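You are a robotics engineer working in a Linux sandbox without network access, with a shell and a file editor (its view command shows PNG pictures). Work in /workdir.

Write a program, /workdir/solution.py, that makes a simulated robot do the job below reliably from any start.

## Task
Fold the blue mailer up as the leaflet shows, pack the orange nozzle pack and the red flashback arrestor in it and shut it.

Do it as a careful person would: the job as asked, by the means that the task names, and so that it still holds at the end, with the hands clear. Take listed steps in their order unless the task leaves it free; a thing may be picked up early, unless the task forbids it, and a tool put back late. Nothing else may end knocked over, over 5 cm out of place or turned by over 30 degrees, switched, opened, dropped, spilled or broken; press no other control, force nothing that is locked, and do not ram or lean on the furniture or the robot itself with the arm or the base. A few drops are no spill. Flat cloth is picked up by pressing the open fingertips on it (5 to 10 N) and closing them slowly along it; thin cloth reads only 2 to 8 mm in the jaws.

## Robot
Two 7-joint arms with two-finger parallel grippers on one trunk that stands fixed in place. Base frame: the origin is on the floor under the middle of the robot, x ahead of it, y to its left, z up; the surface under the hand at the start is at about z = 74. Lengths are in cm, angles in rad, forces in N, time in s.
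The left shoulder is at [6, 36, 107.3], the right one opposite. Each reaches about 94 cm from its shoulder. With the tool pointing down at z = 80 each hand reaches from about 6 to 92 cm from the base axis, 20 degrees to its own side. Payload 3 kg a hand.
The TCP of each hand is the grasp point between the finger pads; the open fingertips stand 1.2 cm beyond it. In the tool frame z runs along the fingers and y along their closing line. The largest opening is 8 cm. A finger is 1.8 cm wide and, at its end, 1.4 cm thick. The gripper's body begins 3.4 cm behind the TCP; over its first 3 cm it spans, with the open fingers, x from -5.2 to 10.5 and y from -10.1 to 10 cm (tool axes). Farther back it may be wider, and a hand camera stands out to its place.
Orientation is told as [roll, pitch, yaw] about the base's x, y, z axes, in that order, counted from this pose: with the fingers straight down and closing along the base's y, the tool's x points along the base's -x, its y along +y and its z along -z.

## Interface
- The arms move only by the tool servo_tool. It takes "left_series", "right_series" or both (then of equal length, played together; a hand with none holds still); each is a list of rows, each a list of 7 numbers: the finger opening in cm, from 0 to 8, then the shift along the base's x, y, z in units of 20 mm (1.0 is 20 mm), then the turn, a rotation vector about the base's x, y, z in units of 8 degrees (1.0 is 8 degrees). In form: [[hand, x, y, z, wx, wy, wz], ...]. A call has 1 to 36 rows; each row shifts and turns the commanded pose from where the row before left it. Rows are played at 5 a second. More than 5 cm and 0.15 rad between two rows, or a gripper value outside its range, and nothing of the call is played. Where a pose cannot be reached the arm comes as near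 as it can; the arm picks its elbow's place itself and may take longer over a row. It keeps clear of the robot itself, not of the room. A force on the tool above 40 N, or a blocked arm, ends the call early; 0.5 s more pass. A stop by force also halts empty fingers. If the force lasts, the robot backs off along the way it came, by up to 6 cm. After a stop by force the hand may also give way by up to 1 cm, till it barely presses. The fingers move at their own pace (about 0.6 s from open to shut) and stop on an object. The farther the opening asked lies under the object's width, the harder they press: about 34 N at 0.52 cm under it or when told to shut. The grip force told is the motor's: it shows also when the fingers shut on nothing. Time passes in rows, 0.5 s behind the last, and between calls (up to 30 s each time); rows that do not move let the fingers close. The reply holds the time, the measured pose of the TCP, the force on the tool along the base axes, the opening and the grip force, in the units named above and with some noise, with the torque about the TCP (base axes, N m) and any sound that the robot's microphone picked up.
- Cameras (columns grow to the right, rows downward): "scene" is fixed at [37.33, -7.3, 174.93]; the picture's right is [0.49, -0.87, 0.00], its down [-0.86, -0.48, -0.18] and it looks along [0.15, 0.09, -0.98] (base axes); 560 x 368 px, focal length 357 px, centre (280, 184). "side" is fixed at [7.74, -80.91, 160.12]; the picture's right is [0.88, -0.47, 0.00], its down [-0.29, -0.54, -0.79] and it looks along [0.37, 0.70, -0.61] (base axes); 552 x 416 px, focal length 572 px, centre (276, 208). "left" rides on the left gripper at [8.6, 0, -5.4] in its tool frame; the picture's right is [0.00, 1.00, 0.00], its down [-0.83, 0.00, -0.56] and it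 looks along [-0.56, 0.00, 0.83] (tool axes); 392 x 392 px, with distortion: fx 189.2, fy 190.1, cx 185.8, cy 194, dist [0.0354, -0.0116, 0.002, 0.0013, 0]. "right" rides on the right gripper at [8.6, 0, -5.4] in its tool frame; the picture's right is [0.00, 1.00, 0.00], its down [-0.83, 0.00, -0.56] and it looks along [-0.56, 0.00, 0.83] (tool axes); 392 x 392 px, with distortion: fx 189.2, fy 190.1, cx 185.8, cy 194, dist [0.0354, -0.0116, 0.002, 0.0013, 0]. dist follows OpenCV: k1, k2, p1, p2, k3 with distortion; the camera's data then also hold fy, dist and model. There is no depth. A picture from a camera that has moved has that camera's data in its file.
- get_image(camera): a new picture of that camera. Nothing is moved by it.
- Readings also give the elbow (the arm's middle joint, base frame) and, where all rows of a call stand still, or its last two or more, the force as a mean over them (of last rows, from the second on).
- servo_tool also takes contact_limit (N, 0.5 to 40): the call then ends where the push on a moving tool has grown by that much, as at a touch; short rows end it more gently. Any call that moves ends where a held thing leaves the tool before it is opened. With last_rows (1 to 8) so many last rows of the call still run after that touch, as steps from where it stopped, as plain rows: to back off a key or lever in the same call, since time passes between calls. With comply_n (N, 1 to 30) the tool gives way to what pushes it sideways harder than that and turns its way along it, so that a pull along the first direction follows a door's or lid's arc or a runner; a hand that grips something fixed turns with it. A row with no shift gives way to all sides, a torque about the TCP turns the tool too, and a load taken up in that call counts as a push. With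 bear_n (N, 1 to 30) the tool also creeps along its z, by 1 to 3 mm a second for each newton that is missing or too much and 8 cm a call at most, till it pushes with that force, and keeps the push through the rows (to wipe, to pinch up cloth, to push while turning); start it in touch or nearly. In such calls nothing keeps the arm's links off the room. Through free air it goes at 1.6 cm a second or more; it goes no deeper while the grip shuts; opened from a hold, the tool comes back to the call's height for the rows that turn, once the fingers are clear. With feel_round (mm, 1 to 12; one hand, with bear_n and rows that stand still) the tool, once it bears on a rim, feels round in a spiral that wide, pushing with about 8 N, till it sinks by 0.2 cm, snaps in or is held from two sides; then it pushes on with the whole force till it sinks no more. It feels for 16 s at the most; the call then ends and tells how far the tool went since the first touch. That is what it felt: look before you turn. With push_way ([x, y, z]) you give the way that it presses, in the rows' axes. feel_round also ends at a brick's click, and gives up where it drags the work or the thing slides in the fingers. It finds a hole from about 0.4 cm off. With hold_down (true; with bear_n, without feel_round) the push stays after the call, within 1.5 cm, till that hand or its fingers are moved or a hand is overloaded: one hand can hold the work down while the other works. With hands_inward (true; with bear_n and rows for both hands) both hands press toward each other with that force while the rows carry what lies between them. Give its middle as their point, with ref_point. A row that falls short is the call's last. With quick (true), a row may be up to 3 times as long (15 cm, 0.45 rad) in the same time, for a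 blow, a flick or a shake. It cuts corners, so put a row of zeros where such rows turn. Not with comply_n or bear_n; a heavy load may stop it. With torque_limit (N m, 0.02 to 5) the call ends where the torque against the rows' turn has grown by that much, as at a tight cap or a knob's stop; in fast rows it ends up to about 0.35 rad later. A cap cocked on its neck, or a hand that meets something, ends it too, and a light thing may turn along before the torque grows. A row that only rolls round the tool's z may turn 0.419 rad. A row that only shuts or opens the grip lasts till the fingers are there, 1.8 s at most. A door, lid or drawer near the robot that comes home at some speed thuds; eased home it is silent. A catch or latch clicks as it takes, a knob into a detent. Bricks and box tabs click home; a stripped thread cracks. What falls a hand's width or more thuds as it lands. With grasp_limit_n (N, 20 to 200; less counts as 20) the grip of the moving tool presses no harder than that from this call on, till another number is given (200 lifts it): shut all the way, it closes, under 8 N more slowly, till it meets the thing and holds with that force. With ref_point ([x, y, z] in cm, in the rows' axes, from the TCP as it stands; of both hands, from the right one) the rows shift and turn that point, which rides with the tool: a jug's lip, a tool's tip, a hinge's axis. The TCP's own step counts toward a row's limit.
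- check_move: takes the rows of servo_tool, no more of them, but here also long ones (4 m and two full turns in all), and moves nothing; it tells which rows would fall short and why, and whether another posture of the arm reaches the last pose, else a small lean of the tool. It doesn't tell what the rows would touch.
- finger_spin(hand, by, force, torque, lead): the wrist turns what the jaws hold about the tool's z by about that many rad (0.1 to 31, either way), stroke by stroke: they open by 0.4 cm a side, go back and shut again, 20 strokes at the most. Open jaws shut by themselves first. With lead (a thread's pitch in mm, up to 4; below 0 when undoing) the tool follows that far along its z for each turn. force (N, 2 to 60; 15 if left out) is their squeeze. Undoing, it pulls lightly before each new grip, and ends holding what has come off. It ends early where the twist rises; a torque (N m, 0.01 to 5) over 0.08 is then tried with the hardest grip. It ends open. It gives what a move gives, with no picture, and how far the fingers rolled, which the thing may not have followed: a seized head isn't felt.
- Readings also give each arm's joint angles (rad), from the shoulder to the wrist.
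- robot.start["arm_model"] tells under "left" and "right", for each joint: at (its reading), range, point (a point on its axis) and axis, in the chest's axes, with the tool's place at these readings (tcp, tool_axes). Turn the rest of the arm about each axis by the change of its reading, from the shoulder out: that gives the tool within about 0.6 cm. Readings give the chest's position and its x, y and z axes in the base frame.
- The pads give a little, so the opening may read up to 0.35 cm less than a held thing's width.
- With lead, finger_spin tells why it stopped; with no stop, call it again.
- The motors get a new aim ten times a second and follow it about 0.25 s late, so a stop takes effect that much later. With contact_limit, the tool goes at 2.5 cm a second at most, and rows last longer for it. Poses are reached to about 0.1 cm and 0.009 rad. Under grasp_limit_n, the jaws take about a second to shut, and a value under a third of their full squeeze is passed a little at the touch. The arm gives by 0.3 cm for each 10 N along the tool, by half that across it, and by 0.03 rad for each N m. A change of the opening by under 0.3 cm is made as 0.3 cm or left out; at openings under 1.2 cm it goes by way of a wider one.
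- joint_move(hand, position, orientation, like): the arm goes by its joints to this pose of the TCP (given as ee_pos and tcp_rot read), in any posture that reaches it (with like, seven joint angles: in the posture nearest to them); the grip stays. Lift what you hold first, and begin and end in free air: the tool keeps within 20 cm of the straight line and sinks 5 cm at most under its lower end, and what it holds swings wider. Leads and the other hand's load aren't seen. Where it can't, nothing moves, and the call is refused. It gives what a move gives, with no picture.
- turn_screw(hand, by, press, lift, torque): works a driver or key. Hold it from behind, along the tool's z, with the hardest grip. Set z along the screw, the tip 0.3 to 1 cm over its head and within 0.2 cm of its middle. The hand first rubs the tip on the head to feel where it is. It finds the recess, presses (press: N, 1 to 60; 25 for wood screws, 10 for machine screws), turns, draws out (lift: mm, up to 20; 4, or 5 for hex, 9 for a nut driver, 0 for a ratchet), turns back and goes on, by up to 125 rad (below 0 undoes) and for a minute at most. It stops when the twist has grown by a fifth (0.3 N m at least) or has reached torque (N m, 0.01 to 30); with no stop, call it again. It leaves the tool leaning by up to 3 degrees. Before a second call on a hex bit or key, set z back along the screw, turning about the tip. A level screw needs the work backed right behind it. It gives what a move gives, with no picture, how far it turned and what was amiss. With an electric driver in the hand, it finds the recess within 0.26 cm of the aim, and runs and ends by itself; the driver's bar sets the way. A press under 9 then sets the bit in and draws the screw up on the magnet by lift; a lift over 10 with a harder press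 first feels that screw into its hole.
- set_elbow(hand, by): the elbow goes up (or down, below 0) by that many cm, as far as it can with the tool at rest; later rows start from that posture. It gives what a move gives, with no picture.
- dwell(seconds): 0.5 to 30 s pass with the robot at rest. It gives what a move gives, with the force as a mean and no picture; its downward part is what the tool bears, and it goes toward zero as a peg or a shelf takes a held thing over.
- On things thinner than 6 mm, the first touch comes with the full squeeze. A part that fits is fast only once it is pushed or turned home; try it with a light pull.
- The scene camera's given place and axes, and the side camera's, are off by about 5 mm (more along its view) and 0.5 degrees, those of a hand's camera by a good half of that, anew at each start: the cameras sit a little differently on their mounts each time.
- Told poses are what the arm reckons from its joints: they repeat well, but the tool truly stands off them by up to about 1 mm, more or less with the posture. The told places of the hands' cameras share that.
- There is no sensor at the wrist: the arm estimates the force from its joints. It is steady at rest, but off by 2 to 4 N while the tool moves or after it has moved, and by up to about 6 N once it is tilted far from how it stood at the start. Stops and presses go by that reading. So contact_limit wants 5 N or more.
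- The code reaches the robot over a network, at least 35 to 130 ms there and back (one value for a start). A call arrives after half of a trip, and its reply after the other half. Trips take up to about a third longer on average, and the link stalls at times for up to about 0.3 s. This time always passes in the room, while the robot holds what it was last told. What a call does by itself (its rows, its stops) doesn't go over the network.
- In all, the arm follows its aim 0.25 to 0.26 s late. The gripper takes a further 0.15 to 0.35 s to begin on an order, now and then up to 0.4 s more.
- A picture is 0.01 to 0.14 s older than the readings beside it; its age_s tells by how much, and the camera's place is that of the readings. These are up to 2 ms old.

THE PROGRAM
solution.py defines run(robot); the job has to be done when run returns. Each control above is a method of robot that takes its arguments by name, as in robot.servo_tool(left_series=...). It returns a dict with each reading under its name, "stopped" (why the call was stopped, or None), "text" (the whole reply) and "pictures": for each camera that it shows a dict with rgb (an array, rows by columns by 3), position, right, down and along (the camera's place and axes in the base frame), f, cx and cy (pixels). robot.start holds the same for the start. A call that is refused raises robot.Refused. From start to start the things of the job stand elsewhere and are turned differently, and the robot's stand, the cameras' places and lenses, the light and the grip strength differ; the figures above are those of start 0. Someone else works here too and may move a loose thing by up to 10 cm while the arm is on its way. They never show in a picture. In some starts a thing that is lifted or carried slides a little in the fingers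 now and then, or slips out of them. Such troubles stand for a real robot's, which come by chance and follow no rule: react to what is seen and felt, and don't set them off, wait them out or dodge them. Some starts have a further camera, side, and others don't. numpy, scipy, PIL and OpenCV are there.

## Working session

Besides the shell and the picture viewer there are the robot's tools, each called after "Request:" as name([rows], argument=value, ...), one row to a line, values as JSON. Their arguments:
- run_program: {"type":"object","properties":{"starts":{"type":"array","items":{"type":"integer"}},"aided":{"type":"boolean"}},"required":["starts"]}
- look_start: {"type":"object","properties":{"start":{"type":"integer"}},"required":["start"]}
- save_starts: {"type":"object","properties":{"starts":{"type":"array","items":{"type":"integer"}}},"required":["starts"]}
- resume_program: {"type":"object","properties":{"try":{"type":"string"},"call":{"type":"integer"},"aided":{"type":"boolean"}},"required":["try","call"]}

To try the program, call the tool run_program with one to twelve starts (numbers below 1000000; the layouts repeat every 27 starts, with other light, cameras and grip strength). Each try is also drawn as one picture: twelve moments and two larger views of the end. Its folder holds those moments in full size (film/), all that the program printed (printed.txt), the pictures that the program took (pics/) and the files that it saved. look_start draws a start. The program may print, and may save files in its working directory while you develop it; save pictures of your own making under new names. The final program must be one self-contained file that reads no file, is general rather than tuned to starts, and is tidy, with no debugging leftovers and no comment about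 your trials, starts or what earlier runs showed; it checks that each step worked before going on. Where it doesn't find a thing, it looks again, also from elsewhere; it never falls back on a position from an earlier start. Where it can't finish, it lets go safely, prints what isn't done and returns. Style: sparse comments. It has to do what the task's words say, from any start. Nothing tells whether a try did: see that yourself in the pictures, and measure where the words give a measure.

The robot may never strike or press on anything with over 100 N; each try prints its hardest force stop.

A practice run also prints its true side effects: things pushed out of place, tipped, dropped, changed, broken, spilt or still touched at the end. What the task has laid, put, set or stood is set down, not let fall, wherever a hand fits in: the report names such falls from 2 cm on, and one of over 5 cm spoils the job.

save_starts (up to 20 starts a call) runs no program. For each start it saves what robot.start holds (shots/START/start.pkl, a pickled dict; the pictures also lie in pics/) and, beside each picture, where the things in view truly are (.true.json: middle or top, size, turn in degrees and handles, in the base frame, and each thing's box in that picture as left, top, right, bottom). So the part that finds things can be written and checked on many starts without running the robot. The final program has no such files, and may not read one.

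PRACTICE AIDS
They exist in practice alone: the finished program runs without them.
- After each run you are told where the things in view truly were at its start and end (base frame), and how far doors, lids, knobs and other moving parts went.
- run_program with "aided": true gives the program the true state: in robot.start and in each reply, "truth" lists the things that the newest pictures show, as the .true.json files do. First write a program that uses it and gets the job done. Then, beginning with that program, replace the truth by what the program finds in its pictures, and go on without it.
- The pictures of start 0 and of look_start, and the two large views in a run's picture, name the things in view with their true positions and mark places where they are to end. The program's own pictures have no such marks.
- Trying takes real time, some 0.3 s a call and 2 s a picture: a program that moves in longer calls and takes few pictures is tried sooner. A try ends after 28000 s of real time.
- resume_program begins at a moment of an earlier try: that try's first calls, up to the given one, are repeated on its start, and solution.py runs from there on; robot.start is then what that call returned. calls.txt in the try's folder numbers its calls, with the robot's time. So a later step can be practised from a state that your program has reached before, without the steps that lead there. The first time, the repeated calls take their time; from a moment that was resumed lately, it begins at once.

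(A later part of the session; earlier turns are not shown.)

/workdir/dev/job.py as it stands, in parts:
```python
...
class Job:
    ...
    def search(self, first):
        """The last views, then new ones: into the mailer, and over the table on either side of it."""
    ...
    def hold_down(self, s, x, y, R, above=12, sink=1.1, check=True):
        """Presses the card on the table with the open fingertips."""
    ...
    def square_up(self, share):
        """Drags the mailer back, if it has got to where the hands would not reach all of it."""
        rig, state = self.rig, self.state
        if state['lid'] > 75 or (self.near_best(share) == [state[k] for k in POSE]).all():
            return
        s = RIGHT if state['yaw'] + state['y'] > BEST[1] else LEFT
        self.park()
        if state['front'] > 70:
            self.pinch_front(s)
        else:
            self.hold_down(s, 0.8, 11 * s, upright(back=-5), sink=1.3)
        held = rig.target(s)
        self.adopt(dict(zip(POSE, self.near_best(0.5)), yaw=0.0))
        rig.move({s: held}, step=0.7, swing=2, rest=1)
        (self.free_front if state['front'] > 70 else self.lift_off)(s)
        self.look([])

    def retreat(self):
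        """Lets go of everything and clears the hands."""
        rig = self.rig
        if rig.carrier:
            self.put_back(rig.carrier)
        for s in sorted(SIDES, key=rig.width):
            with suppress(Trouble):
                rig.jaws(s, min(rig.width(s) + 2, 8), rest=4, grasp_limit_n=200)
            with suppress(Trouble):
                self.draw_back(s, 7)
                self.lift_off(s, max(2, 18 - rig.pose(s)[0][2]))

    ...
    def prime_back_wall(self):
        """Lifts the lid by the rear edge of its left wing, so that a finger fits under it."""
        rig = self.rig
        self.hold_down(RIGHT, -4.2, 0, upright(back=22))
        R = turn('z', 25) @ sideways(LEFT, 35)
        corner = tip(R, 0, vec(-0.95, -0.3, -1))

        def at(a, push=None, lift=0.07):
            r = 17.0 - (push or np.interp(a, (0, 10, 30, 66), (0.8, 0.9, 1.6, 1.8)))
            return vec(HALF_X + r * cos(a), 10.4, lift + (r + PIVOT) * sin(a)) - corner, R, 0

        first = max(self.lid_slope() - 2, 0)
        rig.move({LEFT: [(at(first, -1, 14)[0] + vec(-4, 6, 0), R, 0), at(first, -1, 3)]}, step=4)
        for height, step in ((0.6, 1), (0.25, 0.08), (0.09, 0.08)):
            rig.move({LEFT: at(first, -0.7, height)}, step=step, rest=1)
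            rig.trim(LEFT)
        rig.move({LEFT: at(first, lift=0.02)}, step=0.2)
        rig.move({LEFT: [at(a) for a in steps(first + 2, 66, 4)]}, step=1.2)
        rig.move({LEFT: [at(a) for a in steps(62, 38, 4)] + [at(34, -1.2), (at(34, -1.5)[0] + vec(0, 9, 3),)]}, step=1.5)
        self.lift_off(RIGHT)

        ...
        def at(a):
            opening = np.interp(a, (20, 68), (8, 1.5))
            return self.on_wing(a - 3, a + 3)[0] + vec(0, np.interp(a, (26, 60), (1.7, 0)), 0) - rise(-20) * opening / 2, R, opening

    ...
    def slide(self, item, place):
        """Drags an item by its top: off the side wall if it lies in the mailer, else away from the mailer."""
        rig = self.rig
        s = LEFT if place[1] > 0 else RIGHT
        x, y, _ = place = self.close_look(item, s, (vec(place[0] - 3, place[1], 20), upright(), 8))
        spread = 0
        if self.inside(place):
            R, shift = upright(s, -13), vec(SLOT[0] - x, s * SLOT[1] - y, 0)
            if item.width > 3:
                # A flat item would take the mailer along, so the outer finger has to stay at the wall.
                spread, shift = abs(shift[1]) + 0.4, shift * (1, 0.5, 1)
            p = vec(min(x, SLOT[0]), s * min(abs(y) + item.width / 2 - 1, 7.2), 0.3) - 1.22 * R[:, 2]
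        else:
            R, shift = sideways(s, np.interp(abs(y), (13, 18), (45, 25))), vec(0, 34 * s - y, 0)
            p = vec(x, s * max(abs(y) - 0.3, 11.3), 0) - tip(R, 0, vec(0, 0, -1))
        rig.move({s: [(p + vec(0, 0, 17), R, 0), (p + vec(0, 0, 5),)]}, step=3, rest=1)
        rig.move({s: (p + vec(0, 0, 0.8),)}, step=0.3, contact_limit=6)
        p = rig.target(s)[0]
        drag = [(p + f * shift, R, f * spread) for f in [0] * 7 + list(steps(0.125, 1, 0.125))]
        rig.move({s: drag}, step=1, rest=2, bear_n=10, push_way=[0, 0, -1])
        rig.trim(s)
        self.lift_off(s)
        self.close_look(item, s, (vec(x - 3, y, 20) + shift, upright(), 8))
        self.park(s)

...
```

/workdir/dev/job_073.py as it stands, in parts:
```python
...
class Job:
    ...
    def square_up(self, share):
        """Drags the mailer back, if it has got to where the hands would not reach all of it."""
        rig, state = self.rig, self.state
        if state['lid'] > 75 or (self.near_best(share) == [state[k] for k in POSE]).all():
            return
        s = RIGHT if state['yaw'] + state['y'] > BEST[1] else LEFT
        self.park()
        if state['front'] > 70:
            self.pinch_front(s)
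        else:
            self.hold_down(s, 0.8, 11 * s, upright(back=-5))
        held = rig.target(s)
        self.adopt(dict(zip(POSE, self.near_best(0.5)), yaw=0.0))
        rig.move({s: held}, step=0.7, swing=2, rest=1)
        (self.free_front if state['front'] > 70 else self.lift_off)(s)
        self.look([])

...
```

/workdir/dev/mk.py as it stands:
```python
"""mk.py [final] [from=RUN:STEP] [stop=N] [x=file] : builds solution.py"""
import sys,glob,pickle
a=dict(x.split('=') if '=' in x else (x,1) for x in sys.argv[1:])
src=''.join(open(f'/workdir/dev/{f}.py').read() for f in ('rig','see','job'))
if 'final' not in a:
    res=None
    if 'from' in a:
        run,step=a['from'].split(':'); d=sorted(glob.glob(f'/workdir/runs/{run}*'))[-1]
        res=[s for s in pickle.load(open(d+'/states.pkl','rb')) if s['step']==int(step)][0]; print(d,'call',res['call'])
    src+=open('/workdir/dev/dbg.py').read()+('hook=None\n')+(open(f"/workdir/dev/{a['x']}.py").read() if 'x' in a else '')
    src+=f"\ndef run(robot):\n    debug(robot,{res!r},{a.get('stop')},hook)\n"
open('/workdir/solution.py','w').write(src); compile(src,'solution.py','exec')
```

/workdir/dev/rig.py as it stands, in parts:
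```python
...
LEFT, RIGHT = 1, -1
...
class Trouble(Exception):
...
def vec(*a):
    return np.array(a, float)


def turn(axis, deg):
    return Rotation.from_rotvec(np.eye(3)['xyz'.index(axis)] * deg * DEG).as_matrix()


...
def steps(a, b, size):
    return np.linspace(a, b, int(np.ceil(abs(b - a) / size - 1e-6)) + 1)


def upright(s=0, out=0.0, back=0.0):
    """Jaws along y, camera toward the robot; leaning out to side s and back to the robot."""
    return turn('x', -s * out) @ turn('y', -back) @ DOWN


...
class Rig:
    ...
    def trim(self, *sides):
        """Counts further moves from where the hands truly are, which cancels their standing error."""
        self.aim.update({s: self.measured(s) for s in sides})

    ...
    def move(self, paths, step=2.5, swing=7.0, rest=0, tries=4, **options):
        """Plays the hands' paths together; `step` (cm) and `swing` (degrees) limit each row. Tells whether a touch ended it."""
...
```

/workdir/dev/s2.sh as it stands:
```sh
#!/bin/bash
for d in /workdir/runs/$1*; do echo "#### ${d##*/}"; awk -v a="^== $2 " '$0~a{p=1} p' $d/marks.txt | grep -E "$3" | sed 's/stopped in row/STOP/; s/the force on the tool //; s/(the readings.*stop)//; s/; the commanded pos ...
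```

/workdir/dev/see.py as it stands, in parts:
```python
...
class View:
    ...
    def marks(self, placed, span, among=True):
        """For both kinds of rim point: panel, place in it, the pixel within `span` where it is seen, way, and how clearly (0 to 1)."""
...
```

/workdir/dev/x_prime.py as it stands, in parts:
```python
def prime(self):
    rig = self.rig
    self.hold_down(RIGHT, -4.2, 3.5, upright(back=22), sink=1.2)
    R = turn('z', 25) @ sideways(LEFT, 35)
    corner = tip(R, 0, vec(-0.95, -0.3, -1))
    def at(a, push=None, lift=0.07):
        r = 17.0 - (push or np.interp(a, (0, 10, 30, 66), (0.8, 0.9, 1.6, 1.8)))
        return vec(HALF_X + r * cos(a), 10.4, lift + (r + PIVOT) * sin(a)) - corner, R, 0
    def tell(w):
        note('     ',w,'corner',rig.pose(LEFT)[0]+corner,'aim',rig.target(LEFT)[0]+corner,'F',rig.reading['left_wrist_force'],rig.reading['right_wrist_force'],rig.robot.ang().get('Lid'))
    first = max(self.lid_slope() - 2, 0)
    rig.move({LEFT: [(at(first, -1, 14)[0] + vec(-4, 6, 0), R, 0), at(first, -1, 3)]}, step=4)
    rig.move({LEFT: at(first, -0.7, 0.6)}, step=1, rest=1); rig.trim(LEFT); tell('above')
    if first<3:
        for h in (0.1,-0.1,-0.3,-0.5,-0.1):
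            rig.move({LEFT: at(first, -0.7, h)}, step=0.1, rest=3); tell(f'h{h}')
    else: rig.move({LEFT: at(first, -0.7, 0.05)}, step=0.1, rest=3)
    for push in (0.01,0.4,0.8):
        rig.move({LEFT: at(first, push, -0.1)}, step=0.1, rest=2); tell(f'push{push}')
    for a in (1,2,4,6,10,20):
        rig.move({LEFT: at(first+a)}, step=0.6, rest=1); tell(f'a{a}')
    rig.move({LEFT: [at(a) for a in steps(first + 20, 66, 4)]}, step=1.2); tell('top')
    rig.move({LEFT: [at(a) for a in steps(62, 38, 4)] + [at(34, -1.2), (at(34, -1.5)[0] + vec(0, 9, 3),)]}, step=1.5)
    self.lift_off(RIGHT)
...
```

```bash
cd /workdir; cp dev/job.py dev/job_074.py; python3 - <<'E'
import re
p='/workdir/dev/job.py'; s=open(p).read()
def rep(a,b):
    global s
    assert s.count(a)==1,(a,s.count(a)); s=s.replace(a,b)
rep("""            self.hold_down(s, 0.8, 11 * s, upright(back=-5), sink=1.3)
""","""            self.hold_down(s, 0.8, 11 * s, upright(back=-5))
""")
rep("""        rig.move({s: held}, step=0.7, swing=2, rest=1)
""","""        with suppress(Trouble):
            rig.move({s: held}, step=0.4, swing=1, rest=1)
""")
rep("""        self.hold_down(RIGHT, -4.2, 0, upright(back=22))
        R = turn('z', 25)""","""        self.hold_down(RIGHT, -4.2, 3.5, upright(back=22), sink=1.2)
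        R = turn('z', 25)""")
rep("""        for height, step in ((0.6, 1), (0.25, 0.08), (0.09, 0.08)):
            rig.move({LEFT: at(first, -0.7, height)}, step=step, rest=1)
            rig.trim(LEFT)
        rig.move({LEFT: at(first, lift=0.02)}, step=0.2)
        rig.move({LEFT: [at(a) for a in steps(first + 2, 66, 4)]}, step=1.2)
""","""        rig.move({LEFT: at(first, -0.7, 0.6)}, step=1, rest=2)
        rig.trim(LEFT)
        # Only a fingertip that brushes the table meets the whole of the card's edge.
        rig.move({LEFT: [at(first, -0.7, -0.2), at(first, lift=-0.2)]}, step=0.12, rest=1)
        rig.move({LEFT: [at(a) for a in steps(first + 2, 66, 4)]}, step=0.8)
""")
rep("""        rig.move({s: (p + vec(0, 0, 0.8),)}, step=0.3, contact_limit=6)
""","""        if not rig.move({s: (p + vec(0, 0, 0.8),)}, step=0.3, rest=2, contact_limit=6):
            raise Trouble(f'the fingers missed the {item.name}')
""")
open(p,'w').write(s)
import glob
L={}
for d in sorted(glob.glob('/workdir/runs/0[67]*_start*')):
    try: l=open(d+'/marks.txt').readline()
    except: continue
    n=int(d.split('start')[1]); m=re.search(r'@([-\d.]+),([-\d.]+)',l)
    if m and l.startswith('[0] start @') and n%27 not in L: L[n%27]=(m[1],m[2],re.findall(r'\[ *([-\d. ]+)\]',l)[1:])
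for k in sorted(L): print(k,L[k])
E
python3 dev/mk.py stop=2
```

```text
0 ('47.5', '8.0', ['4.7 33.3  0.8', '10.1 -32.7   0.9'])
1 ('52.5', '3.0', ['5.8 35.3  0.8', '9.1 -32.1   0.9'])
2 ('52.5', '-2.0', ['9.3 37.2  0.8', '7.4 -28.4   0.9'])
3 ('47.5', '8.0', ['7.8 37.9  0.8', '7.2 -29.5   0.9'])
4 ('52.5', '8.0', ['7.3 34.4  0.8', '8.3 -33.4   0.9'])
5 ('52.5', '3.0', ['6.1 32.6  0.8', '10.  -36.    0.9'])
7 ('57.5', '8.0', ['5.7 37.4  0.8', '7.9 -29.4   0.9'])
8 ('57.5', '8.0', ['5.7 34.4  0.8', '6.1 -37.    0.9'])
9 ('52.5', '-2.0', ['5.1 37.9  0.8', '9.3 -29.5   0.9'])
10 ('52.5', '-2.0', ['9.4 37.4  0.8', '5.6 -38.1   0.9'])
11 ('52.5', '8.0', ['6.7 33.4  0.8', '10.2 -30.8   0.9'])
12 ('53.3', '8.0', ['7.3 32.2  0.8', '9.7 -37.8   0.9'])
13 ('52.5', '8.0', ['5.7 37.4  0.8', '10.4 -37.1   0.9'])
14 ('57.5', '8.0', ['10.1 36.5  0.8', '8.9 -33.    0.9'])
15 ('52.5', '3.0', ['9.7 37.4  0.8', '10.8 -33.4   0.9'])
16 ('47.5', '8.0', ['6.5 33.2  0.8', '7.6 -29.2   0.9'])
17 ('52.5', '-2.0', ['4.4 35.8  0.8', '7.7 -32.4   0.9'])
18 ('52.5', '3.0', ['5.6 33.4  0.8', '10.9 -35.6   0.9'])
19 ('48.4', '-4.2', ['6.8 43.4  0.8', '6.7 -23.1   0.9'])
20 ('57.5', '8.0', ['7.1 37.7  0.8', '9.9 -29.1   0.9'])
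21 ('52.5', '-2.0', ['9.5 37.9  0.8', '9.6 -30.7   0.9'])
22 ('57.7', '0.0', ['6.4 37.2  0.8', '6.4 -31.4   0.9'])
23 ('52.5', '-2.0', ['9.3 33.5  0.8', '7.8 -32.2   0.9'])
25 ('52.5', '8.0', ['10.9 36.6  0.8', '8.6 -34.5   0.9'])
26 ('52.5', '-2.0', ['9.1 35.5  0.8', '9.8 -32.1   0.9'])
```

Request:
run_program(starts=[195,213,208,211,196,1002,1010,172], aided=true)

```text
start 195: the program ran to its end; ended at 117 s after 49 calls; force stops 0; side effects: none; picture: runs/080_start195/film.png
truly, at the start (base frame, cm): blue mailer middle [57.5, 3.0, 74.1], turned -90.0 degrees; orange nozzle pack middle [66.1, 37.2, 74.9], turned -114.0 degrees; blue mailer inside top [57.9, 3.0, 74.3], turned -90.0 degrees; red flashback arrestor middle [68.0, -31.0, 75.0], turned 50.0 degrees; blue mailer right inner wall middle [57.5, -16.9, 74.1], turned to 0.0 degrees (shut 90.0, open 0.0); blue mailer right wall top middle [57.5, -13.5, 74.1], turned to 0.0 degrees (shut 90.0, open 0.0); blue mailer left inner wall middle [57.5, 22.9, 74.1], turned to 0.0 degrees (shut 90.0, open 0.0); blue mailer right outer wall middle [57.5, -10.0, 74.1], turned to 0.0 degrees (shut 90.0, open 0.0); blue mailer left wall top middle [57.5, 19.5, 74.1], turned to 0.0 degrees (shut 90.0, open 0.0); blue mailer right back ear middle [66.7, -9.2, 74.1], turned to 0.0 degrees (shut 90.0, open 0.0); blue mailer left outer wall middle [57.5, 16.0, 74.1], turned to 0.0 degrees (shut 90.0, open 0.0); blue mailer left front ear middle [48.3, 15.2, 74.1], turned to -0.0 degrees (shut 90.0, open 0.0); blue mailer right front ear middle [48.3, -9.2, 74.1], turned to -0.0 degrees (shut 90.0, open 0.0); blue mailer right lid wing middle [76.0, -8.0, 74.1], turned to 0.0 degrees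 (shut 90.0, open 0.0); blue mailer left back ear middle [66.7, 15.2, 74.1], turned to 0.0 degrees (shut 90.0, open 0.0); blue mailer front wall middle [48.2, 3.0, 74.1], turned to 0.0 degrees (shut 90.0, open 0.0)
truly, at the end (base frame, cm): blue mailer middle [57.2, 2.7, 74.1], turned -88.0 degrees; orange nozzle pack middle [66.1, 37.2, 74.9], turned -114.0 degrees; blue mailer inside top [57.6, 2.7, 74.3], turned -88.0 degrees; red flashback arrestor middle [68.0, -31.0, 75.0], turned 50.0 degrees; blue mailer left lid wing middle [67.1, 14.2, 84.9], turned to -1.4 degrees (shut 90.0, open 0.0); blue mailer right lid wing middle [68.0, -7.9, 85.0], turned to 0.0 degrees (shut 90.0, open 0.0); blue mailer right front ear middle [48.8, -9.9, 75.3], turned to 0.1 degrees (shut 90.0, open 0.0); blue mailer left front ear middle [47.7, 14.6, 75.3], turned to 0.0 degrees (shut 90.0, open 0.0); blue mailer left inner wall middle [56.4, 22.6, 74.3], turned to -0.0 degrees (shut 90.0, open 0.0); blue mailer left wall top middle [56.5, 19.2, 74.2], turned to -0.0 degrees (shut 90.0, open 0.0); blue mailer right inner wall middle [58.0, -17.2, 74.3], turned to -0.0 degrees (shut 90.0, open 0.0); blue mailer right wall top middle [57.9, -13.8, 74.2], turned to -0.0 degrees (shut 90.0, open 0.0); blue mailer left outer wall middle [56.6, 15.7, 74.2], turned to 0.6 degrees (shut 90.0, open 0.0); blue mailer right outer wall middle [57.7, -10.3, 74.2], turned to 0.6 degrees (shut 90.0, open 0.0); blue mailer left back ear middle [64.8, 14.5, 77.2], turned to -44.8 degrees (shut 90.0, open 0.0); blue mailer right back ear middle [65.8, -8.4, 77.2], turned to -44.8 degrees (shut 90.0, open 0.0)
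truly, parts that move: blue mailer right inner wall turns from 90 (shut) to 0 (open) degrees: 0 at the start, 0 to 0 on the way, -0 at the end; blue mailer right wall top turns from 90 (shut) to 0 (open) degrees: 0 at the start, 0 to 0 on the way, -0 at the end; blue mailer left inner wall turns from 90 (shut) to 0 (open) degrees: 0 at the start, 0 to 0 on the way, -0 at the end; blue mailer right outer wall turns from 90 (shut) to 0 (open) degrees: 0 at the start, 0 to 1.4 on the way, 0.6 at the end; blue mailer left wall top turns from 90 (shut) to 0 (open) degrees: 0 at the start, 0 to 0 on the way, -0 at the end; blue mailer right back ear turns from 90 (shut) to 0 (open) degrees: 0 at the start, -78.9 to 0 on the way, -44.8 at the end; blue mailer left outer wall turns from 90 (shut) to 0 (open) degrees: 0 at the start, 0 to 0.9 on the way, 0.6 at the end; blue mailer left front ear turns from 90 (shut) to 0 (open) degrees: -0 at the start, -0 to -0 on the way, 0 at the end

start 213: the program ran to its end; ended at 178 s after 77 calls; force stops 1, the hardest at 40 N; side effects: none; picture: runs/080_start213/film.png
truly, at the start (base frame, cm): blue mailer middle [57.5, 13.0, 74.1], turned -90.0 degrees; orange nozzle pack middle [66.3, 44.3, 74.9], turned 162.0 degrees; blue mailer inside top [57.9, 13.0, 74.3], turned -90.0 degrees; red flashback arrestor middle [66.0, -15.8, 75.0], turned -77.0 degrees; blue mailer right front ear middle [48.3, 0.8, 74.1], turned to -0.0 degrees (shut 90.0, open 0.0); blue mailer right inner wall middle [57.5, -6.9, 74.1], turned to 0.0 degrees (shut 90.0, open 0.0); blue mailer right wall top middle [57.5, -3.5, 74.1], turned to 0.0 degrees (shut 90.0, open 0.0); blue mailer right outer wall middle [57.5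, 0.0, 74.1], turned to 0.0 degrees (shut 90.0, open 0.0); blue mailer left inner wall middle [57.5, 32.9, 74.1], turned to 0.0 degrees (shut 90.0, open 0.0); blue mailer left wall top middle [57.5, 29.5, 74.1], turned to 0.0 degrees (shut 90.0, open 0.0); blue mailer left front ear middle [48.3, 25.2, 74.1], turned to -0.0 degrees (shut 90.0, open 0.0); blue mailer front wall middle [48.2, 13.0, 74.1], turned to 0.0 degrees (shut 90.0, open 0.0); blue mailer left outer wall middle [57.5, 26.0, 74.1], turned to 0.0 degrees (shut 90.0, open 0.0); blue mailer right back ear middle [66.7, 0.8, 74.1], turned to 0.0 degrees (shut 90.0, open 0.0); blue mailer left back ear middle [66.7, 25.2, 74.1], turned to 0.0 degrees (shut 90.0, open 0.0); blue mailer back wall middle [66.8, 13.0, 74.1], turned to -0.0 degrees (shut 90.0, open 0.0)
truly, at the end (base frame, cm): blue mailer middle [58.1, 13.0, 74.1], turned -88.0 degrees; orange nozzle pack middle [66.3, 44.3, 74.9], turned 162.0 degrees; blue mailer inside top [58.5, 13.0, 74.3], turned -88.0 degrees; red flashback arrestor middle [66.1, -21.4, 75.0], turned -77.0 degrees; blue mailer left lid wing middle [67.3, 24.4, 85.4], turned to -1.5 degrees (shut 90.0, open 0.0); blue mailer right lid wing middle [68.1, 2.3, 85.4], turned to 0.0 degrees (shut 90.0, open 0.0); blue mailer right front ear middle [49.8, 0.5, 75.7], turned to 0.2 degrees (shut 90.0, open 0.0); blue mailer left front ear middle [48.9, 24.9, 75.7], turned to 0.0 degrees (shut 90.0, open 0.0); blue mailer left inner wall middle [57.4, 32.9, 74.2], turned to -0.0 degrees (shut 90.0, open 0.0); blue mailer left wall top middle [57.5, 29.5, 74.2], turned to -0.0 degrees (shut 90.0, open 0.0); blue mailer right inner wall middle [58.8, -6.9, 74.2], turned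 to -0.0 degrees (shut 90.0, open 0.0); blue mailer right wall top middle [58.7, -3.5, 74.2], turned to -0.0 degrees (shut 90.0, open 0.0); blue mailer left outer wall middle [57.6, 26.0, 74.2], turned to 0.3 degrees (shut 90.0, open 0.0); blue mailer right outer wall middle [58.5, 0.0, 74.2], turned to 0.5 degrees (shut 90.0, open 0.0); blue mailer left back ear middle [65.7, 24.7, 77.2], turned to -44.4 degrees (shut 90.0, open 0.0); blue mailer tuck flap middle [72.6, 13.5, 92.6], turned to 0.0 degrees (shut 90.0, open 0.0)
truly, parts that move: blue mailer right front ear turns from 90 (shut) to 0 (open) degrees: -0 at the start, -0 to 0.2 on the way, 0.2 at the end; blue mailer right inner wall turns from 90 (shut) to 0 (open) degrees: 0 at the start, 0 to 0 on the way, -0 at the end; blue mailer right wall top turns from 90 (shut) to 0 (open) degrees: 0 at the start, 0 to 0 on the way, -0 at the end; blue mailer right outer wall turns from 90 (shut) to 0 (open) degrees: 0 at the start, 0 to 0.5 on the way, 0.5 at the end; blue mailer left inner wall turns from 90 (shut) to 0 (open) degrees: 0 at the start, 0 to 0 on the way, -0 at the end; blue mailer left wall top turns from 90 (shut) to 0 (open) degrees: 0 at the start, 0 to 0 on the way, -0 at the end; blue mailer left front ear turns from 90 (shut) to 0 (open) degrees: -0 at the start, -0 to -0 on the way, 0 at the end; blue mailer front wall turns from 90 (shut) to 0 (open) degrees: 0 at the start, 0 to 61.3 on the way, 30.4 at the end

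start 208: the program ran to its end; ended at 247 s after 110 calls; force stops 3, the hardest at 43 N; side effects: none; picture: runs/080_start208/film.png
truly, at the start (base frame, cm): blue mailer middle [48.4, -4.2, 74.1], turned -90.0 degrees; orange nozzle pack middle [55.2, 39.2, 74.9], turned -119.0 degrees; blue mailer inside top [48.8, -4.2, 74.3], turned -90.0 degrees; red flashback arrestor middle [55.1, -27.3, 75.0], turned -128.0 degrees; blue mailer left inner wall middle [48.3, 15.7, 74.1], turned to 0.0 degrees (shut 90.0, open 0.0); blue mailer left wall top middle [48.3, 12.2, 74.1], turned to 0.0 degrees (shut 90.0, open 0.0); blue mailer left outer wall middle [48.3, 8.8, 74.1], turned to 0.0 degrees (shut 90.0, open 0.0); blue mailer left back ear middle [57.5, 8.0, 74.1], turned to 0.0 degrees (shut 90.0, open 0.0); blue mailer right inner wall middle [48.4, -24.2, 74.1], turned to 0.0 degrees (shut 90.0, open 0.0); blue mailer right wall top middle [48.4, -20.7, 74.1], turned to 0.0 degrees (shut 90.0, open 0.0); blue mailer right outer wall middle [48.4, -17.2, 74.1], turned to 0.0 degrees (shut 90.0, open 0.0); blue mailer left front ear middle [39.2, 8.0, 74.1], turned to -0.0 degrees (shut 90.0, open 0.0); blue mailer left lid wing middle [66.9, 6.9, 74.1], turned to 0.0 degrees (shut 90.0, open 0.0); blue mailer right back ear middle [57.6, -16.5, 74.1], turned to 0.0 degrees (shut 90.0, open 0.0); blue mailer right front ear middle [39.2, -16.5, 74.1], turned to -0.0 degrees (shut 90.0, open 0.0); blue mailer right lid wing middle [67.0, -15.2, 74.1], turned to 0.0 degrees (shut 90.0, open 0.0)
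truly, at the end (base frame, cm): blue mailer middle [49.9, -1.8, 74.1], turned -89.0 degrees; orange nozzle pack middle [55.2, 39.2, 74.9], turned -119.0 degrees; blue mailer inside top [50.3, -1.8, 74.3], turned -89.0 degrees; red flashback arrestor middle [55.1, -38.6, 75.0], turned -128.0 degrees; blue mailer left lid wing middle [59.1, 9.3, 85.6], turned to -0.6 degrees (shut 90.0, open 0.0); blue mailer right lid wing middle [59.5, -12.7, 85.6], turned to -0.0 degrees (shut 90.0, open 0.0); blue mailer left front ear middle [40.9, 10.3, 75.7], turned to 0.3 degrees (shut 90.0, open 0.0); blue mailer right front ear middle [41.3, -14.2, 75.7], turned to 0.1 degrees (shut 90.0, open 0.0); blue mailer left inner wall middle [49.5, 18.1, 74.3], turned to -0.0 degrees (shut 90.0, open 0.0); blue mailer left wall top middle [49.6, 14.6, 74.2], turned to 0.0 degrees (shut 90.0, open 0.0); blue mailer right inner wall middle [50.2, -21.8, 74.3], turned to -0.0 degrees (shut 90.0, open 0.0); blue mailer right wall top middle [50.1, -18.3, 74.2], turned to 0.0 degrees (shut 90.0, open 0.0); blue mailer left outer wall middle [49.7, 11.2, 74.2], turned to 0.7 degrees (shut 90.0, open 0.0); blue mailer right outer wall middle [50.1, -14.8, 74.2], turned to 0.7 degrees (shut 90.0, open 0.0); blue mailer tuck flap middle [63.9, -1.6, 93.0], turned to -0.0 degrees (shut 90.0, open 0.0); blue mailer left back ear middle [57.7, 9.8, 77.2], turned to -41.1 degrees (shut 90.0, open 0.0)
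truly, parts that move: blue mailer left inner wall turns from 90 (shut) to 0 (open) degrees: 0 at the start, 0 to 0 on the way, -0 at the end; blue mailer left wall top turns from 90 (shut) to 0 (open) degrees: 0 at the start, 0 to 0.2 on the way, 0 at the end; blue mailer left outer wall turns from 90 (shut) to 0 (open) degrees: 0 at the start, 0 to 0.9 on the way, 0.7 at the end; blue mailer left back ear turns from 90 (shut) to 0 (open) degrees: 0 at the start, -73.4 to 0 on the way, -41.1 at the end; blue mailer right inner wall turns from 90 (shut) to 0 (open) degrees: 0 at the start, 0 to 0 on the way, -0 at the end; blue mailer right wall top turns from 90 (shut) to 0 (open) degrees: 0 at the start, 0 to 0 on the way, 0 at the end; blue mailer right outer wall turns from 90 (shut) to 0 (open) degrees: 0 at the start, 0 to 1 on the way, 0.7 at the end; blue mailer left front ear turns from 90 (shut) to 0 (open) degrees: -0 at the start, -0 to 0.3 on the way, 0.3 at the end

start 211: the program ran to its end; ended at 118 s after 51 calls; force stops 1, the hardest at 40 N; side effects: none; picture: runs/080_start211/film.png
truly, at the start (base frame, cm): blue mailer middle [57.7, 0.0, 74.1], turned -89.0 degrees; orange nozzle pack middle [64.1, 37.2, 74.9], turned 180.0 degrees; blue mailer inside top [58.1, 0.0, 74.3], turned -89.0 degrees; red flashback arrestor middle [64.1, -31.4, 75.0], turned 71.0 degrees; blue mailer left inner wall middle [57.4, 19.9, 74.1], turned to 0.0 degrees (shut 90.0, open 0.0); blue mailer left back ear middle [66.7, 12.3, 74.1], turned to 0.0 degrees (shut 90.0, open 0.0); blue mailer left wall top middle [57.4, 16.5, 74.1], turned to 0.0 degrees (shut 90.0, open 0.0); blue mailer left outer wall middle [57.5, 13.0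, 74.1], turned to 0.0 degrees (shut 90.0, open 0.0); blue mailer right inner wall middle [57.9, -19.9, 74.1], turned to 0.0 degrees (shut 90.0, open 0.0); blue mailer left lid wing middle [76.1, 11.2, 74.1], turned to 0.0 degrees (shut 90.0, open 0.0); blue mailer right wall top middle [57.9, -16.5, 74.1], turned to 0.0 degrees (shut 90.0, open 0.0); blue mailer right back ear middle [67.0, -12.2, 74.1], turned to 0.0 degrees (shut 90.0, open 0.0); blue mailer right outer wall middle [57.8, -13.0, 74.1], turned to 0.0 degrees (shut 90.0, open 0.0); blue mailer left front ear middle [48.3, 12.1, 74.1], turned to -0.0 degrees (shut 90.0, open 0.0); blue mailer back wall middle [67.0, 0.1, 74.1], turned to -0.0 degrees (shut 90.0, open 0.0); blue mailer right lid wing middle [76.3, -10.8, 74.1], turned to 0.0 degrees (shut 90.0, open 0.0)
truly, at the end (base frame, cm): blue mailer middle [58.2, -0.1, 74.1], turned -88.0 degrees; orange nozzle pack middle [64.1, 37.2, 74.9], turned 180.0 degrees; blue mailer inside top [58.6, -0.1, 74.3], turned -88.0 degrees; red flashback arrestor middle [64.1, -31.4, 75.0], turned 71.0 degrees; blue mailer left lid wing middle [67.3, 11.3, 85.4], turned to -1.2 degrees (shut 90.0, open 0.0); blue mailer right lid wing middle [68.2, -10.8, 85.4], turned to 0.0 degrees (shut 90.0, open 0.0); blue mailer right front ear middle [49.9, -12.7, 75.6], turned to 0.1 degrees (shut 90.0, open 0.0); blue mailer left front ear middle [48.9, 11.7, 75.6], turned to 0.0 degrees (shut 90.0, open 0.0); blue mailer left inner wall middle [57.4, 19.8, 74.2], turned to -0.0 degrees (shut 90.0, open 0.0); blue mailer left wall top middle [57.5, 16.3, 74.2], turned to -0.0 degrees (shut 90.0, open 0.0); blue mailer right inner wall middle [59.0, -20.0, 74.3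], turned to -0.0 degrees (shut 90.0, open 0.0); blue mailer right wall top middle [58.9, -16.6, 74.2], turned to -0.0 degrees (shut 90.0, open 0.0); blue mailer left outer wall middle [57.7, 12.9, 74.2], turned to 0.6 degrees (shut 90.0, open 0.0); blue mailer right outer wall middle [58.7, -13.1, 74.2], turned to 0.7 degrees (shut 90.0, open 0.0); blue mailer left back ear middle [65.8, 11.6, 77.2], turned to -44.8 degrees (shut 90.0, open 0.0); blue mailer tuck flap middle [72.7, 0.5, 92.6], turned to 0.0 degrees (shut 90.0, open 0.0)
truly, parts that move: blue mailer left inner wall turns from 90 (shut) to 0 (open) degrees: 0 at the start, 0 to 0 on the way, -0 at the end; blue mailer left back ear turns from 90 (shut) to 0 (open) degrees: 0 at the start, -78.9 to 0 on the way, -44.8 at the end; blue mailer left wall top turns from 90 (shut) to 0 (open) degrees: 0 at the start, 0 to 0 on the way, -0 at the end; blue mailer left outer wall turns from 90 (shut) to 0 (open) degrees: 0 at the start, 0 to 0.6 on the way, 0.6 at the end; blue mailer right inner wall turns from 90 (shut) to 0 (open) degrees: 0 at the start, 0 to 0 on the way, -0 at the end; blue mailer left lid wing turns from 90 (shut) to 0 (open) degrees: 0 at the start, -2.7 to 13.2 on the way, -1.2 at the end; blue mailer right wall top turns from 90 (shut) to 0 (open) degrees: 0 at the start, 0 to 0 on the way, -0 at the end; blue mailer right back ear turns from 90 (shut) to 0 (open) degrees: 0 at the start, -78.9 to 0 on the way, -44.8 at the end

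start 196: the program ran to its end; ended at 137 s after 60 calls; force stops 0; side effects: none; picture: runs/080_start196/film.png
truly, at the start (base frame, cm): blue mailer middle [57.5, 8.0, 74.1], turned -90.0 degrees; orange nozzle pack middle [63.2, 45.4, 74.9], turned -151.0 degrees; blue mailer inside top [57.9, 8.0, 74.3], turned -90.0 degrees; red flashback arrestor middle [65.4, -21.4, 75.0], turned 17.0 degrees; blue mailer right inner wall middle [57.5, -11.9, 74.1], turned to 0.0 degrees (shut 90.0, open 0.0); blue mailer right wall top middle [57.5, -8.5, 74.1], turned to 0.0 degrees (shut 90.0, open 0.0); blue mailer right back ear middle [66.7, -4.2, 74.1], turned to 0.0 degrees (shut 90.0, open 0.0); blue mailer right outer wall middle [57.5, -5.0, 74.1], turned to 0.0 degrees (shut 90.0, open 0.0); blue mailer left inner wall middle [57.5, 27.9, 74.1], turned to 0.0 degrees (shut 90.0, open 0.0); blue mailer left wall top middle [57.5, 24.5, 74.1], turned to 0.0 degrees (shut 90.0, open 0.0); blue mailer right lid wing middle [76.0, -3.0, 74.1], turned to 0.0 degrees (shut 90.0, open 0.0); blue mailer left outer wall middle [57.5, 21.0, 74.1], turned to 0.0 degrees (shut 90.0, open 0.0); blue mailer right front ear middle [48.3, -4.2, 74.1], turned to -0.0 degrees (shut 90.0, open 0.0); blue mailer left front ear middle [48.3, 20.3, 74.1], turned to -0.0 degrees (shut 90.0, open 0.0); blue mailer left back ear middle [66.7, 20.3, 74.1], turned to 0.0 degrees (shut 90.0, open 0.0); blue mailer back wall middle [66.8, 8.0, 74.1], turned to -0.0 degrees (shut 90.0, open 0.0)
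truly, at the end (base frame, cm): blue mailer middle [58.1, 7.9, 74.1], turned -88.0 degrees; orange nozzle pack middle [63.2, 45.4, 74.9], turned -151.0 degrees; blue mailer inside top [58.5, 8.0, 74.3], turned -88.0 degrees; red flashback arrestor middle [65.5, -25.5, 75.0], turned 15.0 degrees; blue mailer left lid wing middle [67.5, 19.3, 85.3], turned to -1.5 degrees (shut 90.0, open 0.0); blue mailer right lid wing middle [68.1, -2.8, 85.4], turned to 0.0 degrees (shut 90.0, open 0.0); blue mailer right front ear middle [49.6, -4.5, 75.6], turned to 0.1 degrees (shut 90.0, open 0.0); blue mailer left front ear middle [48.9, 19.9, 75.5], turned to 0.0 degrees (shut 90.0, open 0.0); blue mailer left inner wall middle [57.5, 27.9, 74.3], turned to -0.0 degrees (shut 90.0, open 0.0); blue mailer right inner wall middle [58.7, -12.0, 74.3], turned to -0.0 degrees (shut 90.0, open 0.0); blue mailer left wall top middle [57.6, 24.4, 74.2], turned to -0.0 degrees (shut 90.0, open 0.0); blue mailer right wall top middle [58.6, -8.5, 74.2], turned to -0.0 degrees (shut 90.0, open 0.0); blue mailer left outer wall middle [57.7, 20.9, 74.2], turned to 0.6 degrees (shut 90.0, open 0.0); blue mailer right outer wall middle [58.5, -5.0, 74.2], turned to 0.7 degrees (shut 90.0, open 0.0); blue mailer left back ear middle [65.8, 19.6, 77.2], turned to -44.8 degrees (shut 90.0, open 0.0); blue mailer tuck flap middle [72.8, 8.4, 92.4], turned to 0.0 degrees (shut 90.0, open 0.0)
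truly, parts that move: blue mailer right inner wall turns from 90 (shut) to 0 (open) degrees: 0 at the start, 0 to 0 on the way, -0 at the end; blue mailer right wall top turns from 90 (shut) to 0 (open) degrees: 0 at the start, 0 to 0 on the way, -0 at the end; blue mailer right back ear turns from 90 (shut) to 0 (open) degrees: 0 at the start, -78.8 to 0 on the way, -44.8 at the end; blue mailer right outer wall turns from 90 (shut) to 0 (open) degrees: 0 at the start, 0 to 1 on the way, 0.7 at the end; blue mailer left inner wall turns from 90 (shut) to 0 (open) degrees: 0 at the start, 0 to 0 on the way, -0 at the end; blue mailer left wall top turns from 90 (shut) to 0 (open) degrees: 0 at the start, 0 to 0 on the way, -0 at the end; blue mailer right lid wing turns from 90 (shut) to 0 (open) degrees: 0 at the start, 0 to 0 on the way, 0 at the end; blue mailer left outer wall turns from 90 (shut) to 0 (open) degrees: 0 at the start, 0 to 0.8 on the way, 0.6 at the end

start 1002: the program ran to its end; ended at 199 s after 88 calls; force stops 1, the hardest at 40 N; side effects: none; picture: runs/080_start1002/film.png
truly, at the start (base frame, cm): blue mailer middle [47.5, 8.0, 74.1], turned -90.0 degrees; orange nozzle pack middle [55.3, 45.9, 74.9], turned 146.0 degrees; blue mailer inside top [47.9, 8.0, 74.3], turned -90.0 degrees; red flashback arrestor middle [54.7, -21.5, 75.0], turned -62.0 degrees; blue mailer right outer wall middle [47.5, -5.0, 74.1], turned to 0.0 degrees (shut 90.0, open 0.0); blue mailer right wall top middle [47.5, -8.5, 74.1], turned to 0.0 degrees (shut 90.0, open 0.0); blue mailer right inner wall middle [47.5, -11.9, 74.1], turned to 0.0 degrees (shut 90.0, open 0.0); blue mailer right back ear middle [56.7,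 -4.2, 74.1], turned to 0.0 degrees (shut 90.0, open 0.0); blue mailer right front ear middle [38.3, -4.2, 74.1], turned to -0.0 degrees (shut 90.0, open 0.0); blue mailer back wall middle [56.8, 8.0, 74.1], turned to -0.0 degrees (shut 90.0, open 0.0); blue mailer front wall middle [38.2, 8.0, 74.1], turned to 0.0 degrees (shut 90.0, open 0.0); blue mailer right lid wing middle [66.0, -3.0, 74.1], turned to 0.0 degrees (shut 90.0, open 0.0); blue mailer lid middle [65.9, 8.0, 74.1], turned to -0.0 degrees (shut 90.0, open 0.0); blue mailer left inner wall middle [47.5, 27.9, 74.1], turned to 0.0 degrees (shut 90.0, open 0.0); blue mailer left back ear middle [56.7, 20.3, 74.1], turned to 0.0 degrees (shut 90.0, open 0.0); blue mailer left wall top middle [47.5, 24.5, 74.1], turned to 0.0 degrees (shut 90.0, open 0.0)
truly, at the end (base frame, cm): blue mailer middle [50.3, 8.1, 74.1], turned -86.0 degrees; orange nozzle pack middle [55.3, 45.9, 74.9], turned 146.0 degrees; blue mailer inside top [50.7, 8.1, 74.3], turned -86.0 degrees; red flashback arrestor middle [54.7, -26.1, 75.0], turned -62.0 degrees; blue mailer left lid wing middle [59.2, 19.7, 85.4], turned to -1.4 degrees (shut 90.0, open 0.0); blue mailer right lid wing middle [60.5, -2.4, 85.4], turned to 0.0 degrees (shut 90.0, open 0.0); blue mailer right front ear middle [42.3, -4.7, 75.6], turned to 0.1 degrees (shut 90.0, open 0.0); blue mailer left front ear middle [40.8, 19.8, 75.6], turned to 0.0 degrees (shut 90.0, open 0.0); blue mailer left inner wall middle [49.1, 28.0, 74.2], turned to -0.0 degrees (shut 90.0, open 0.0); blue mailer left wall top middle [49.3, 24.5, 74.2], turned to -0.0 degrees (shut 90.0, open 0.0); blue mailer right inner wall middle [51.5, -11.8, 74.3], turned to -0.0 degrees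 (shut 90.0, open 0.0); blue mailer right wall top middle [51.3, -8.4, 74.2], turned to 0.4 degrees (shut 90.0, open 0.0); blue mailer left outer wall middle [49.5, 21.1, 74.2], turned to 0.5 degrees (shut 90.0, open 0.0); blue mailer right outer wall middle [51.1, -4.9, 74.2], turned to 0.7 degrees (shut 90.0, open 0.0); blue mailer left back ear middle [57.6, 20.0, 77.2], turned to -44.8 degrees (shut 90.0, open 0.0); blue mailer tuck flap middle [64.8, 9.0, 92.5], turned to 0.0 degrees (shut 90.0, open 0.0)
truly, parts that move: blue mailer right outer wall turns from 90 (shut) to 0 (open) degrees: 0 at the start, 0 to 0.9 on the way, 0.7 at the end; blue mailer right wall top turns from 90 (shut) to 0 (open) degrees: 0 at the start, 0 to 0.4 on the way, 0.4 at the end; blue mailer right inner wall turns from 90 (shut) to 0 (open) degrees: 0 at the start, 0 to 0 on the way, -0 at the end; blue mailer right back ear turns from 90 (shut) to 0 (open) degrees: 0 at the start, -78.9 to 0 on the way, -44.8 at the end; blue mailer right front ear turns from 90 (shut) to 0 (open) degrees: -0 at the start, -0 to 0.1 on the way, 0.1 at the end; blue mailer back wall turns from 90 (shut) to 0 (open) degrees: -0 at the start, -0 to 162 on the way, 90.8 at the end; blue mailer front wall turns from 90 (shut) to 0 (open) degrees: 0 at the start, 0 to 58.8 on the way, 28.3 at the end; blue mailer right lid wing turns from 90 (shut) to 0 (open) degrees: 0 at the start, 0 to 0 on the way, 0 at the end

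start 1010: the program ran to its end; ended at 181 s after 75 calls; force stops 0; side effects: none; picture: runs/080_start1010/film.png
truly, at the start (base frame, cm): blue mailer middle [52.5, 8.0, 74.1], turned -90.0 degrees; orange nozzle pack middle [59.2, 41.4, 74.9], turned 6.0 degrees; blue mailer inside top [52.9, 8.0, 74.3], turned -90.0 degrees; red flashback arrestor middle [62.7, -22.8, 75.0], turned -110.0 degrees; blue mailer right inner wall middle [52.5, -11.9, 74.1], turned to 0.0 degrees (shut 90.0, open 0.0); blue mailer right wall top middle [52.5, -8.5, 74.1], turned to 0.0 degrees (shut 90.0, open 0.0); blue mailer right outer wall middle [52.5, -5.0, 74.1], turned to 0.0 degrees (shut 90.0, open 0.0); blue mailer right back ear middle [61.7, -4.2, 74.1], turned to 0.0 degrees (shut 90.0, open 0.0); blue mailer left inner wall middle [52.5, 27.9, 74.1], turned to 0.0 degrees (shut 90.0, open 0.0); blue mailer left wall top middle [52.5, 24.5, 74.1], turned to 0.0 degrees (shut 90.0, open 0.0); blue mailer left front ear middle [43.3, 20.2, 74.1], turned to -0.0 degrees (shut 90.0, open 0.0); blue mailer left outer wall middle [52.5, 21.0, 74.1], turned to 0.0 degrees (shut 90.0, open 0.0); blue mailer right front ear middle [43.3, -4.2, 74.1], turned to -0.0 degrees (shut 90.0, open 0.0); blue mailer right lid wing middle [71.0, -3.0, 74.1], turned to 0.0 degrees (shut 90.0, open 0.0); blue mailer left back ear middle [61.7, 20.2, 74.1], turned to 0.0 degrees (shut 90.0, open 0.0); blue mailer back wall middle [61.8, 8.0, 74.1], turned to -0.0 degrees (shut 90.0, open 0.0)
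truly, at the end (base frame, cm): blue mailer middle [53.0, 7.9, 74.1], turned -88.0 degrees; orange nozzle pack middle [59.2, 41.4, 74.9], turned 6.0 degrees; blue mailer inside top [53.4, 7.9, 74.3], turned -88.0 degrees; red flashback arrestor middle [62.7, -26.3, 75.0], turned -110.0 degrees; blue mailer left lid wing middle [62.1, 19.3, 85.5], turned to -1.4 degrees (shut 90.0, open 0.0); blue mailer right lid wing middle [62.9, -2.8, 85.5], turned to 0.0 degrees (shut 90.0, open 0.0); blue mailer right front ear middle [44.8, -4.7, 75.6], turned to 0.1 degrees (shut 90.0, open 0.0); blue mailer left front ear middle [43.8, 19.8, 75.6], turned to 0.0 degrees (shut 90.0, open 0.0); blue mailer left inner wall middle [52.2, 27.8, 74.2], turned to -0.0 degrees (shut 90.0, open 0.0); blue mailer left wall top middle [52.4, 24.4, 74.2], turned to -0.0 degrees (shut 90.0, open 0.0); blue mailer right inner wall middle [53.8, -12.0, 74.3], turned to -0.0 degrees (shut 90.0, open 0.0); blue mailer right wall top middle [53.7, -8.6, 74.2], turned to -0.0 degrees (shut 90.0, open 0.0); blue mailer left outer wall middle [52.5, 20.9, 74.2], turned to 0.2 degrees (shut 90.0, open 0.0); blue mailer right outer wall middle [53.6, -5.1, 74.2], turned to 0.7 degrees (shut 90.0, open 0.0); blue mailer tuck flap middle [67.3, 8.5, 92.7], turned to 0.0 degrees (shut 90.0, open 0.0); blue mailer left back ear middle [60.6, 19.6, 77.2], turned to -44.8 degrees (shut 90.0, open 0.0)
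truly, parts that move: blue mailer right inner wall turns from 90 (shut) to 0 (open) degrees: 0 at the start, 0 to 0 on the way, -0 at the end; blue mailer right wall top turns from 90 (shut) to 0 (open) degrees: 0 at the start, 0 to 0 on the way, -0 at the end; blue mailer right outer wall turns from 90 (shut) to 0 (open) degrees: 0 at the start, 0 to 0.7 on the way, 0.7 at the end; blue mailer right back ear turns from 90 (shut) to 0 (open) degrees: 0 at the start, -78.9 to 0 on the way, -44.8 at the end; blue mailer left inner wall turns from 90 (shut) to 0 (open) degrees: 0 at the start, 0 to 0 on the way, -0 at the end; blue mailer left wall top turns from 90 (shut) to 0 (open) degrees: 0 at the start, 0 to 0 on the way, -0 at the end; blue mailer left front ear turns from 90 (shut) to 0 (open) degrees: -0 at the start, -0 to -0 on the way, 0 at the end; blue mailer left outer wall turns from 90 (shut) to 0 (open) degrees: 0 at the start, 0 to 0.4 on the way, 0.2 at the end

start 172: the program ran to its end; ended at 231 s after 98 calls; force stops 0; side effects: none; picture: runs/080_start172/film.png
truly, at the start (base frame, cm): blue mailer middle [52.5, -2.0, 74.1], turned -90.0 degrees; orange nozzle pack middle [61.9, 35.4, 74.9], turned 32.0 degrees; blue mailer inside top [52.9, -2.0, 74.3], turned -90.0 degrees; red flashback arrestor middle [58.1, -40.1, 75.0], turned -107.0 degrees; blue mailer right inner wall middle [52.5, -21.9, 74.1], turned to 0.0 degrees (shut 90.0, open 0.0); blue mailer right wall top middle [52.5, -18.5, 74.1], turned to 0.0 degrees (shut 90.0, open 0.0); blue mailer left inner wall middle [52.5, 17.9, 74.1], turned to 0.0 degrees (shut 90.0, open 0.0); blue mailer left wall top middle [52.5, 14.5, 74.1], turned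 to 0.0 degrees (shut 90.0, open 0.0); blue mailer right back ear middle [61.7, -14.2, 74.1], turned to 0.0 degrees (shut 90.0, open 0.0); blue mailer left outer wall middle [52.5, 11.0, 74.1], turned to 0.0 degrees (shut 90.0, open 0.0); blue mailer right outer wall middle [52.5, -15.0, 74.1], turned to 0.0 degrees (shut 90.0, open 0.0); blue mailer left front ear middle [43.3, 10.3, 74.1], turned to -0.0 degrees (shut 90.0, open 0.0); blue mailer left back ear middle [61.7, 10.3, 74.1], turned to 0.0 degrees (shut 90.0, open 0.0); blue mailer right lid wing middle [71.0, -13.0, 74.1], turned to 0.0 degrees (shut 90.0, open 0.0); blue mailer right front ear middle [43.3, -14.2, 74.1], turned to -0.0 degrees (shut 90.0, open 0.0); blue mailer front wall middle [43.2, -2.0, 74.1], turned to 0.0 degrees (shut 90.0, open 0.0)
truly, at the end (base frame, cm): blue mailer middle [54.0, -1.0, 74.1], turned -90.0 degrees; orange nozzle pack middle [61.9, 35.4, 74.9], turned 32.0 degrees; blue mailer inside top [54.4, -1.0, 74.3], turned -90.0 degrees; red flashback arrestor middle [58.1, -40.1, 75.0], turned -107.0 degrees; blue mailer left lid wing middle [64.2, 10.1, 85.4], turned to -0.0 degrees (shut 90.0, open 0.0); blue mailer right lid wing middle [64.3, -12.0, 85.4], turned to 0.0 degrees (shut 90.0, open 0.0); blue mailer left front ear middle [45.2, 11.1, 75.8], turned to 0.0 degrees (shut 90.0, open 0.0); blue mailer right front ear middle [45.4, -13.3, 75.8], turned to 0.1 degrees (shut 90.0, open 0.0); blue mailer left inner wall middle [53.9, 18.9, 74.3], turned to -0.0 degrees (shut 90.0, open 0.0); blue mailer right inner wall middle [54.1, -21.0, 74.3], turned to -0.0 degrees (shut 90.0, open 0.0); blue mailer left wall top middle [53.9, 15.4, 74.2], turned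 to 0.1 degrees (shut 90.0, open 0.0); blue mailer right wall top middle [54.1, -17.5, 74.2], turned to -0.0 degrees (shut 90.0, open 0.0); blue mailer left outer wall middle [53.9, 12.0, 74.2], turned to 0.7 degrees (shut 90.0, open 0.0); blue mailer right outer wall middle [54.1, -14.0, 74.2], turned to 0.7 degrees (shut 90.0, open 0.0); blue mailer left back ear middle [62.2, 10.6, 77.0], turned to -41.0 degrees (shut 90.0, open 0.0); blue mailer right back ear middle [62.3, -12.6, 77.0], turned to -41.0 degrees (shut 90.0, open 0.0)
truly, parts that move: blue mailer right inner wall turns from 90 (shut) to 0 (open) degrees: 0 at the start, 0 to 0 on the way, -0 at the end; blue mailer right wall top turns from 90 (shut) to 0 (open) degrees: 0 at the start, 0 to 0 on the way, -0 at the end; blue mailer left inner wall turns from 90 (shut) to 0 (open) degrees: 0 at the start, 0 to 0 on the way, -0 at the end; blue mailer left wall top turns from 90 (shut) to 0 (open) degrees: 0 at the start, 0 to 0.1 on the way, 0.1 at the end; blue mailer right back ear turns from 90 (shut) to 0 (open) degrees: 0 at the start, -72.2 to 0 on the way, -41 at the end; blue mailer left outer wall turns from 90 (shut) to 0 (open) degrees: 0 at the start, 0 to 0.8 on the way, 0.7 at the end; blue mailer right outer wall turns from 90 (shut) to 0 (open) degrees: 0 at the start, 0 to 0.8 on the way, 0.7 at the end; blue mailer left front ear turns from 90 (shut) to 0 (open) degrees: -0 at the start, -0 to -0 on the way, 0 at the end
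```

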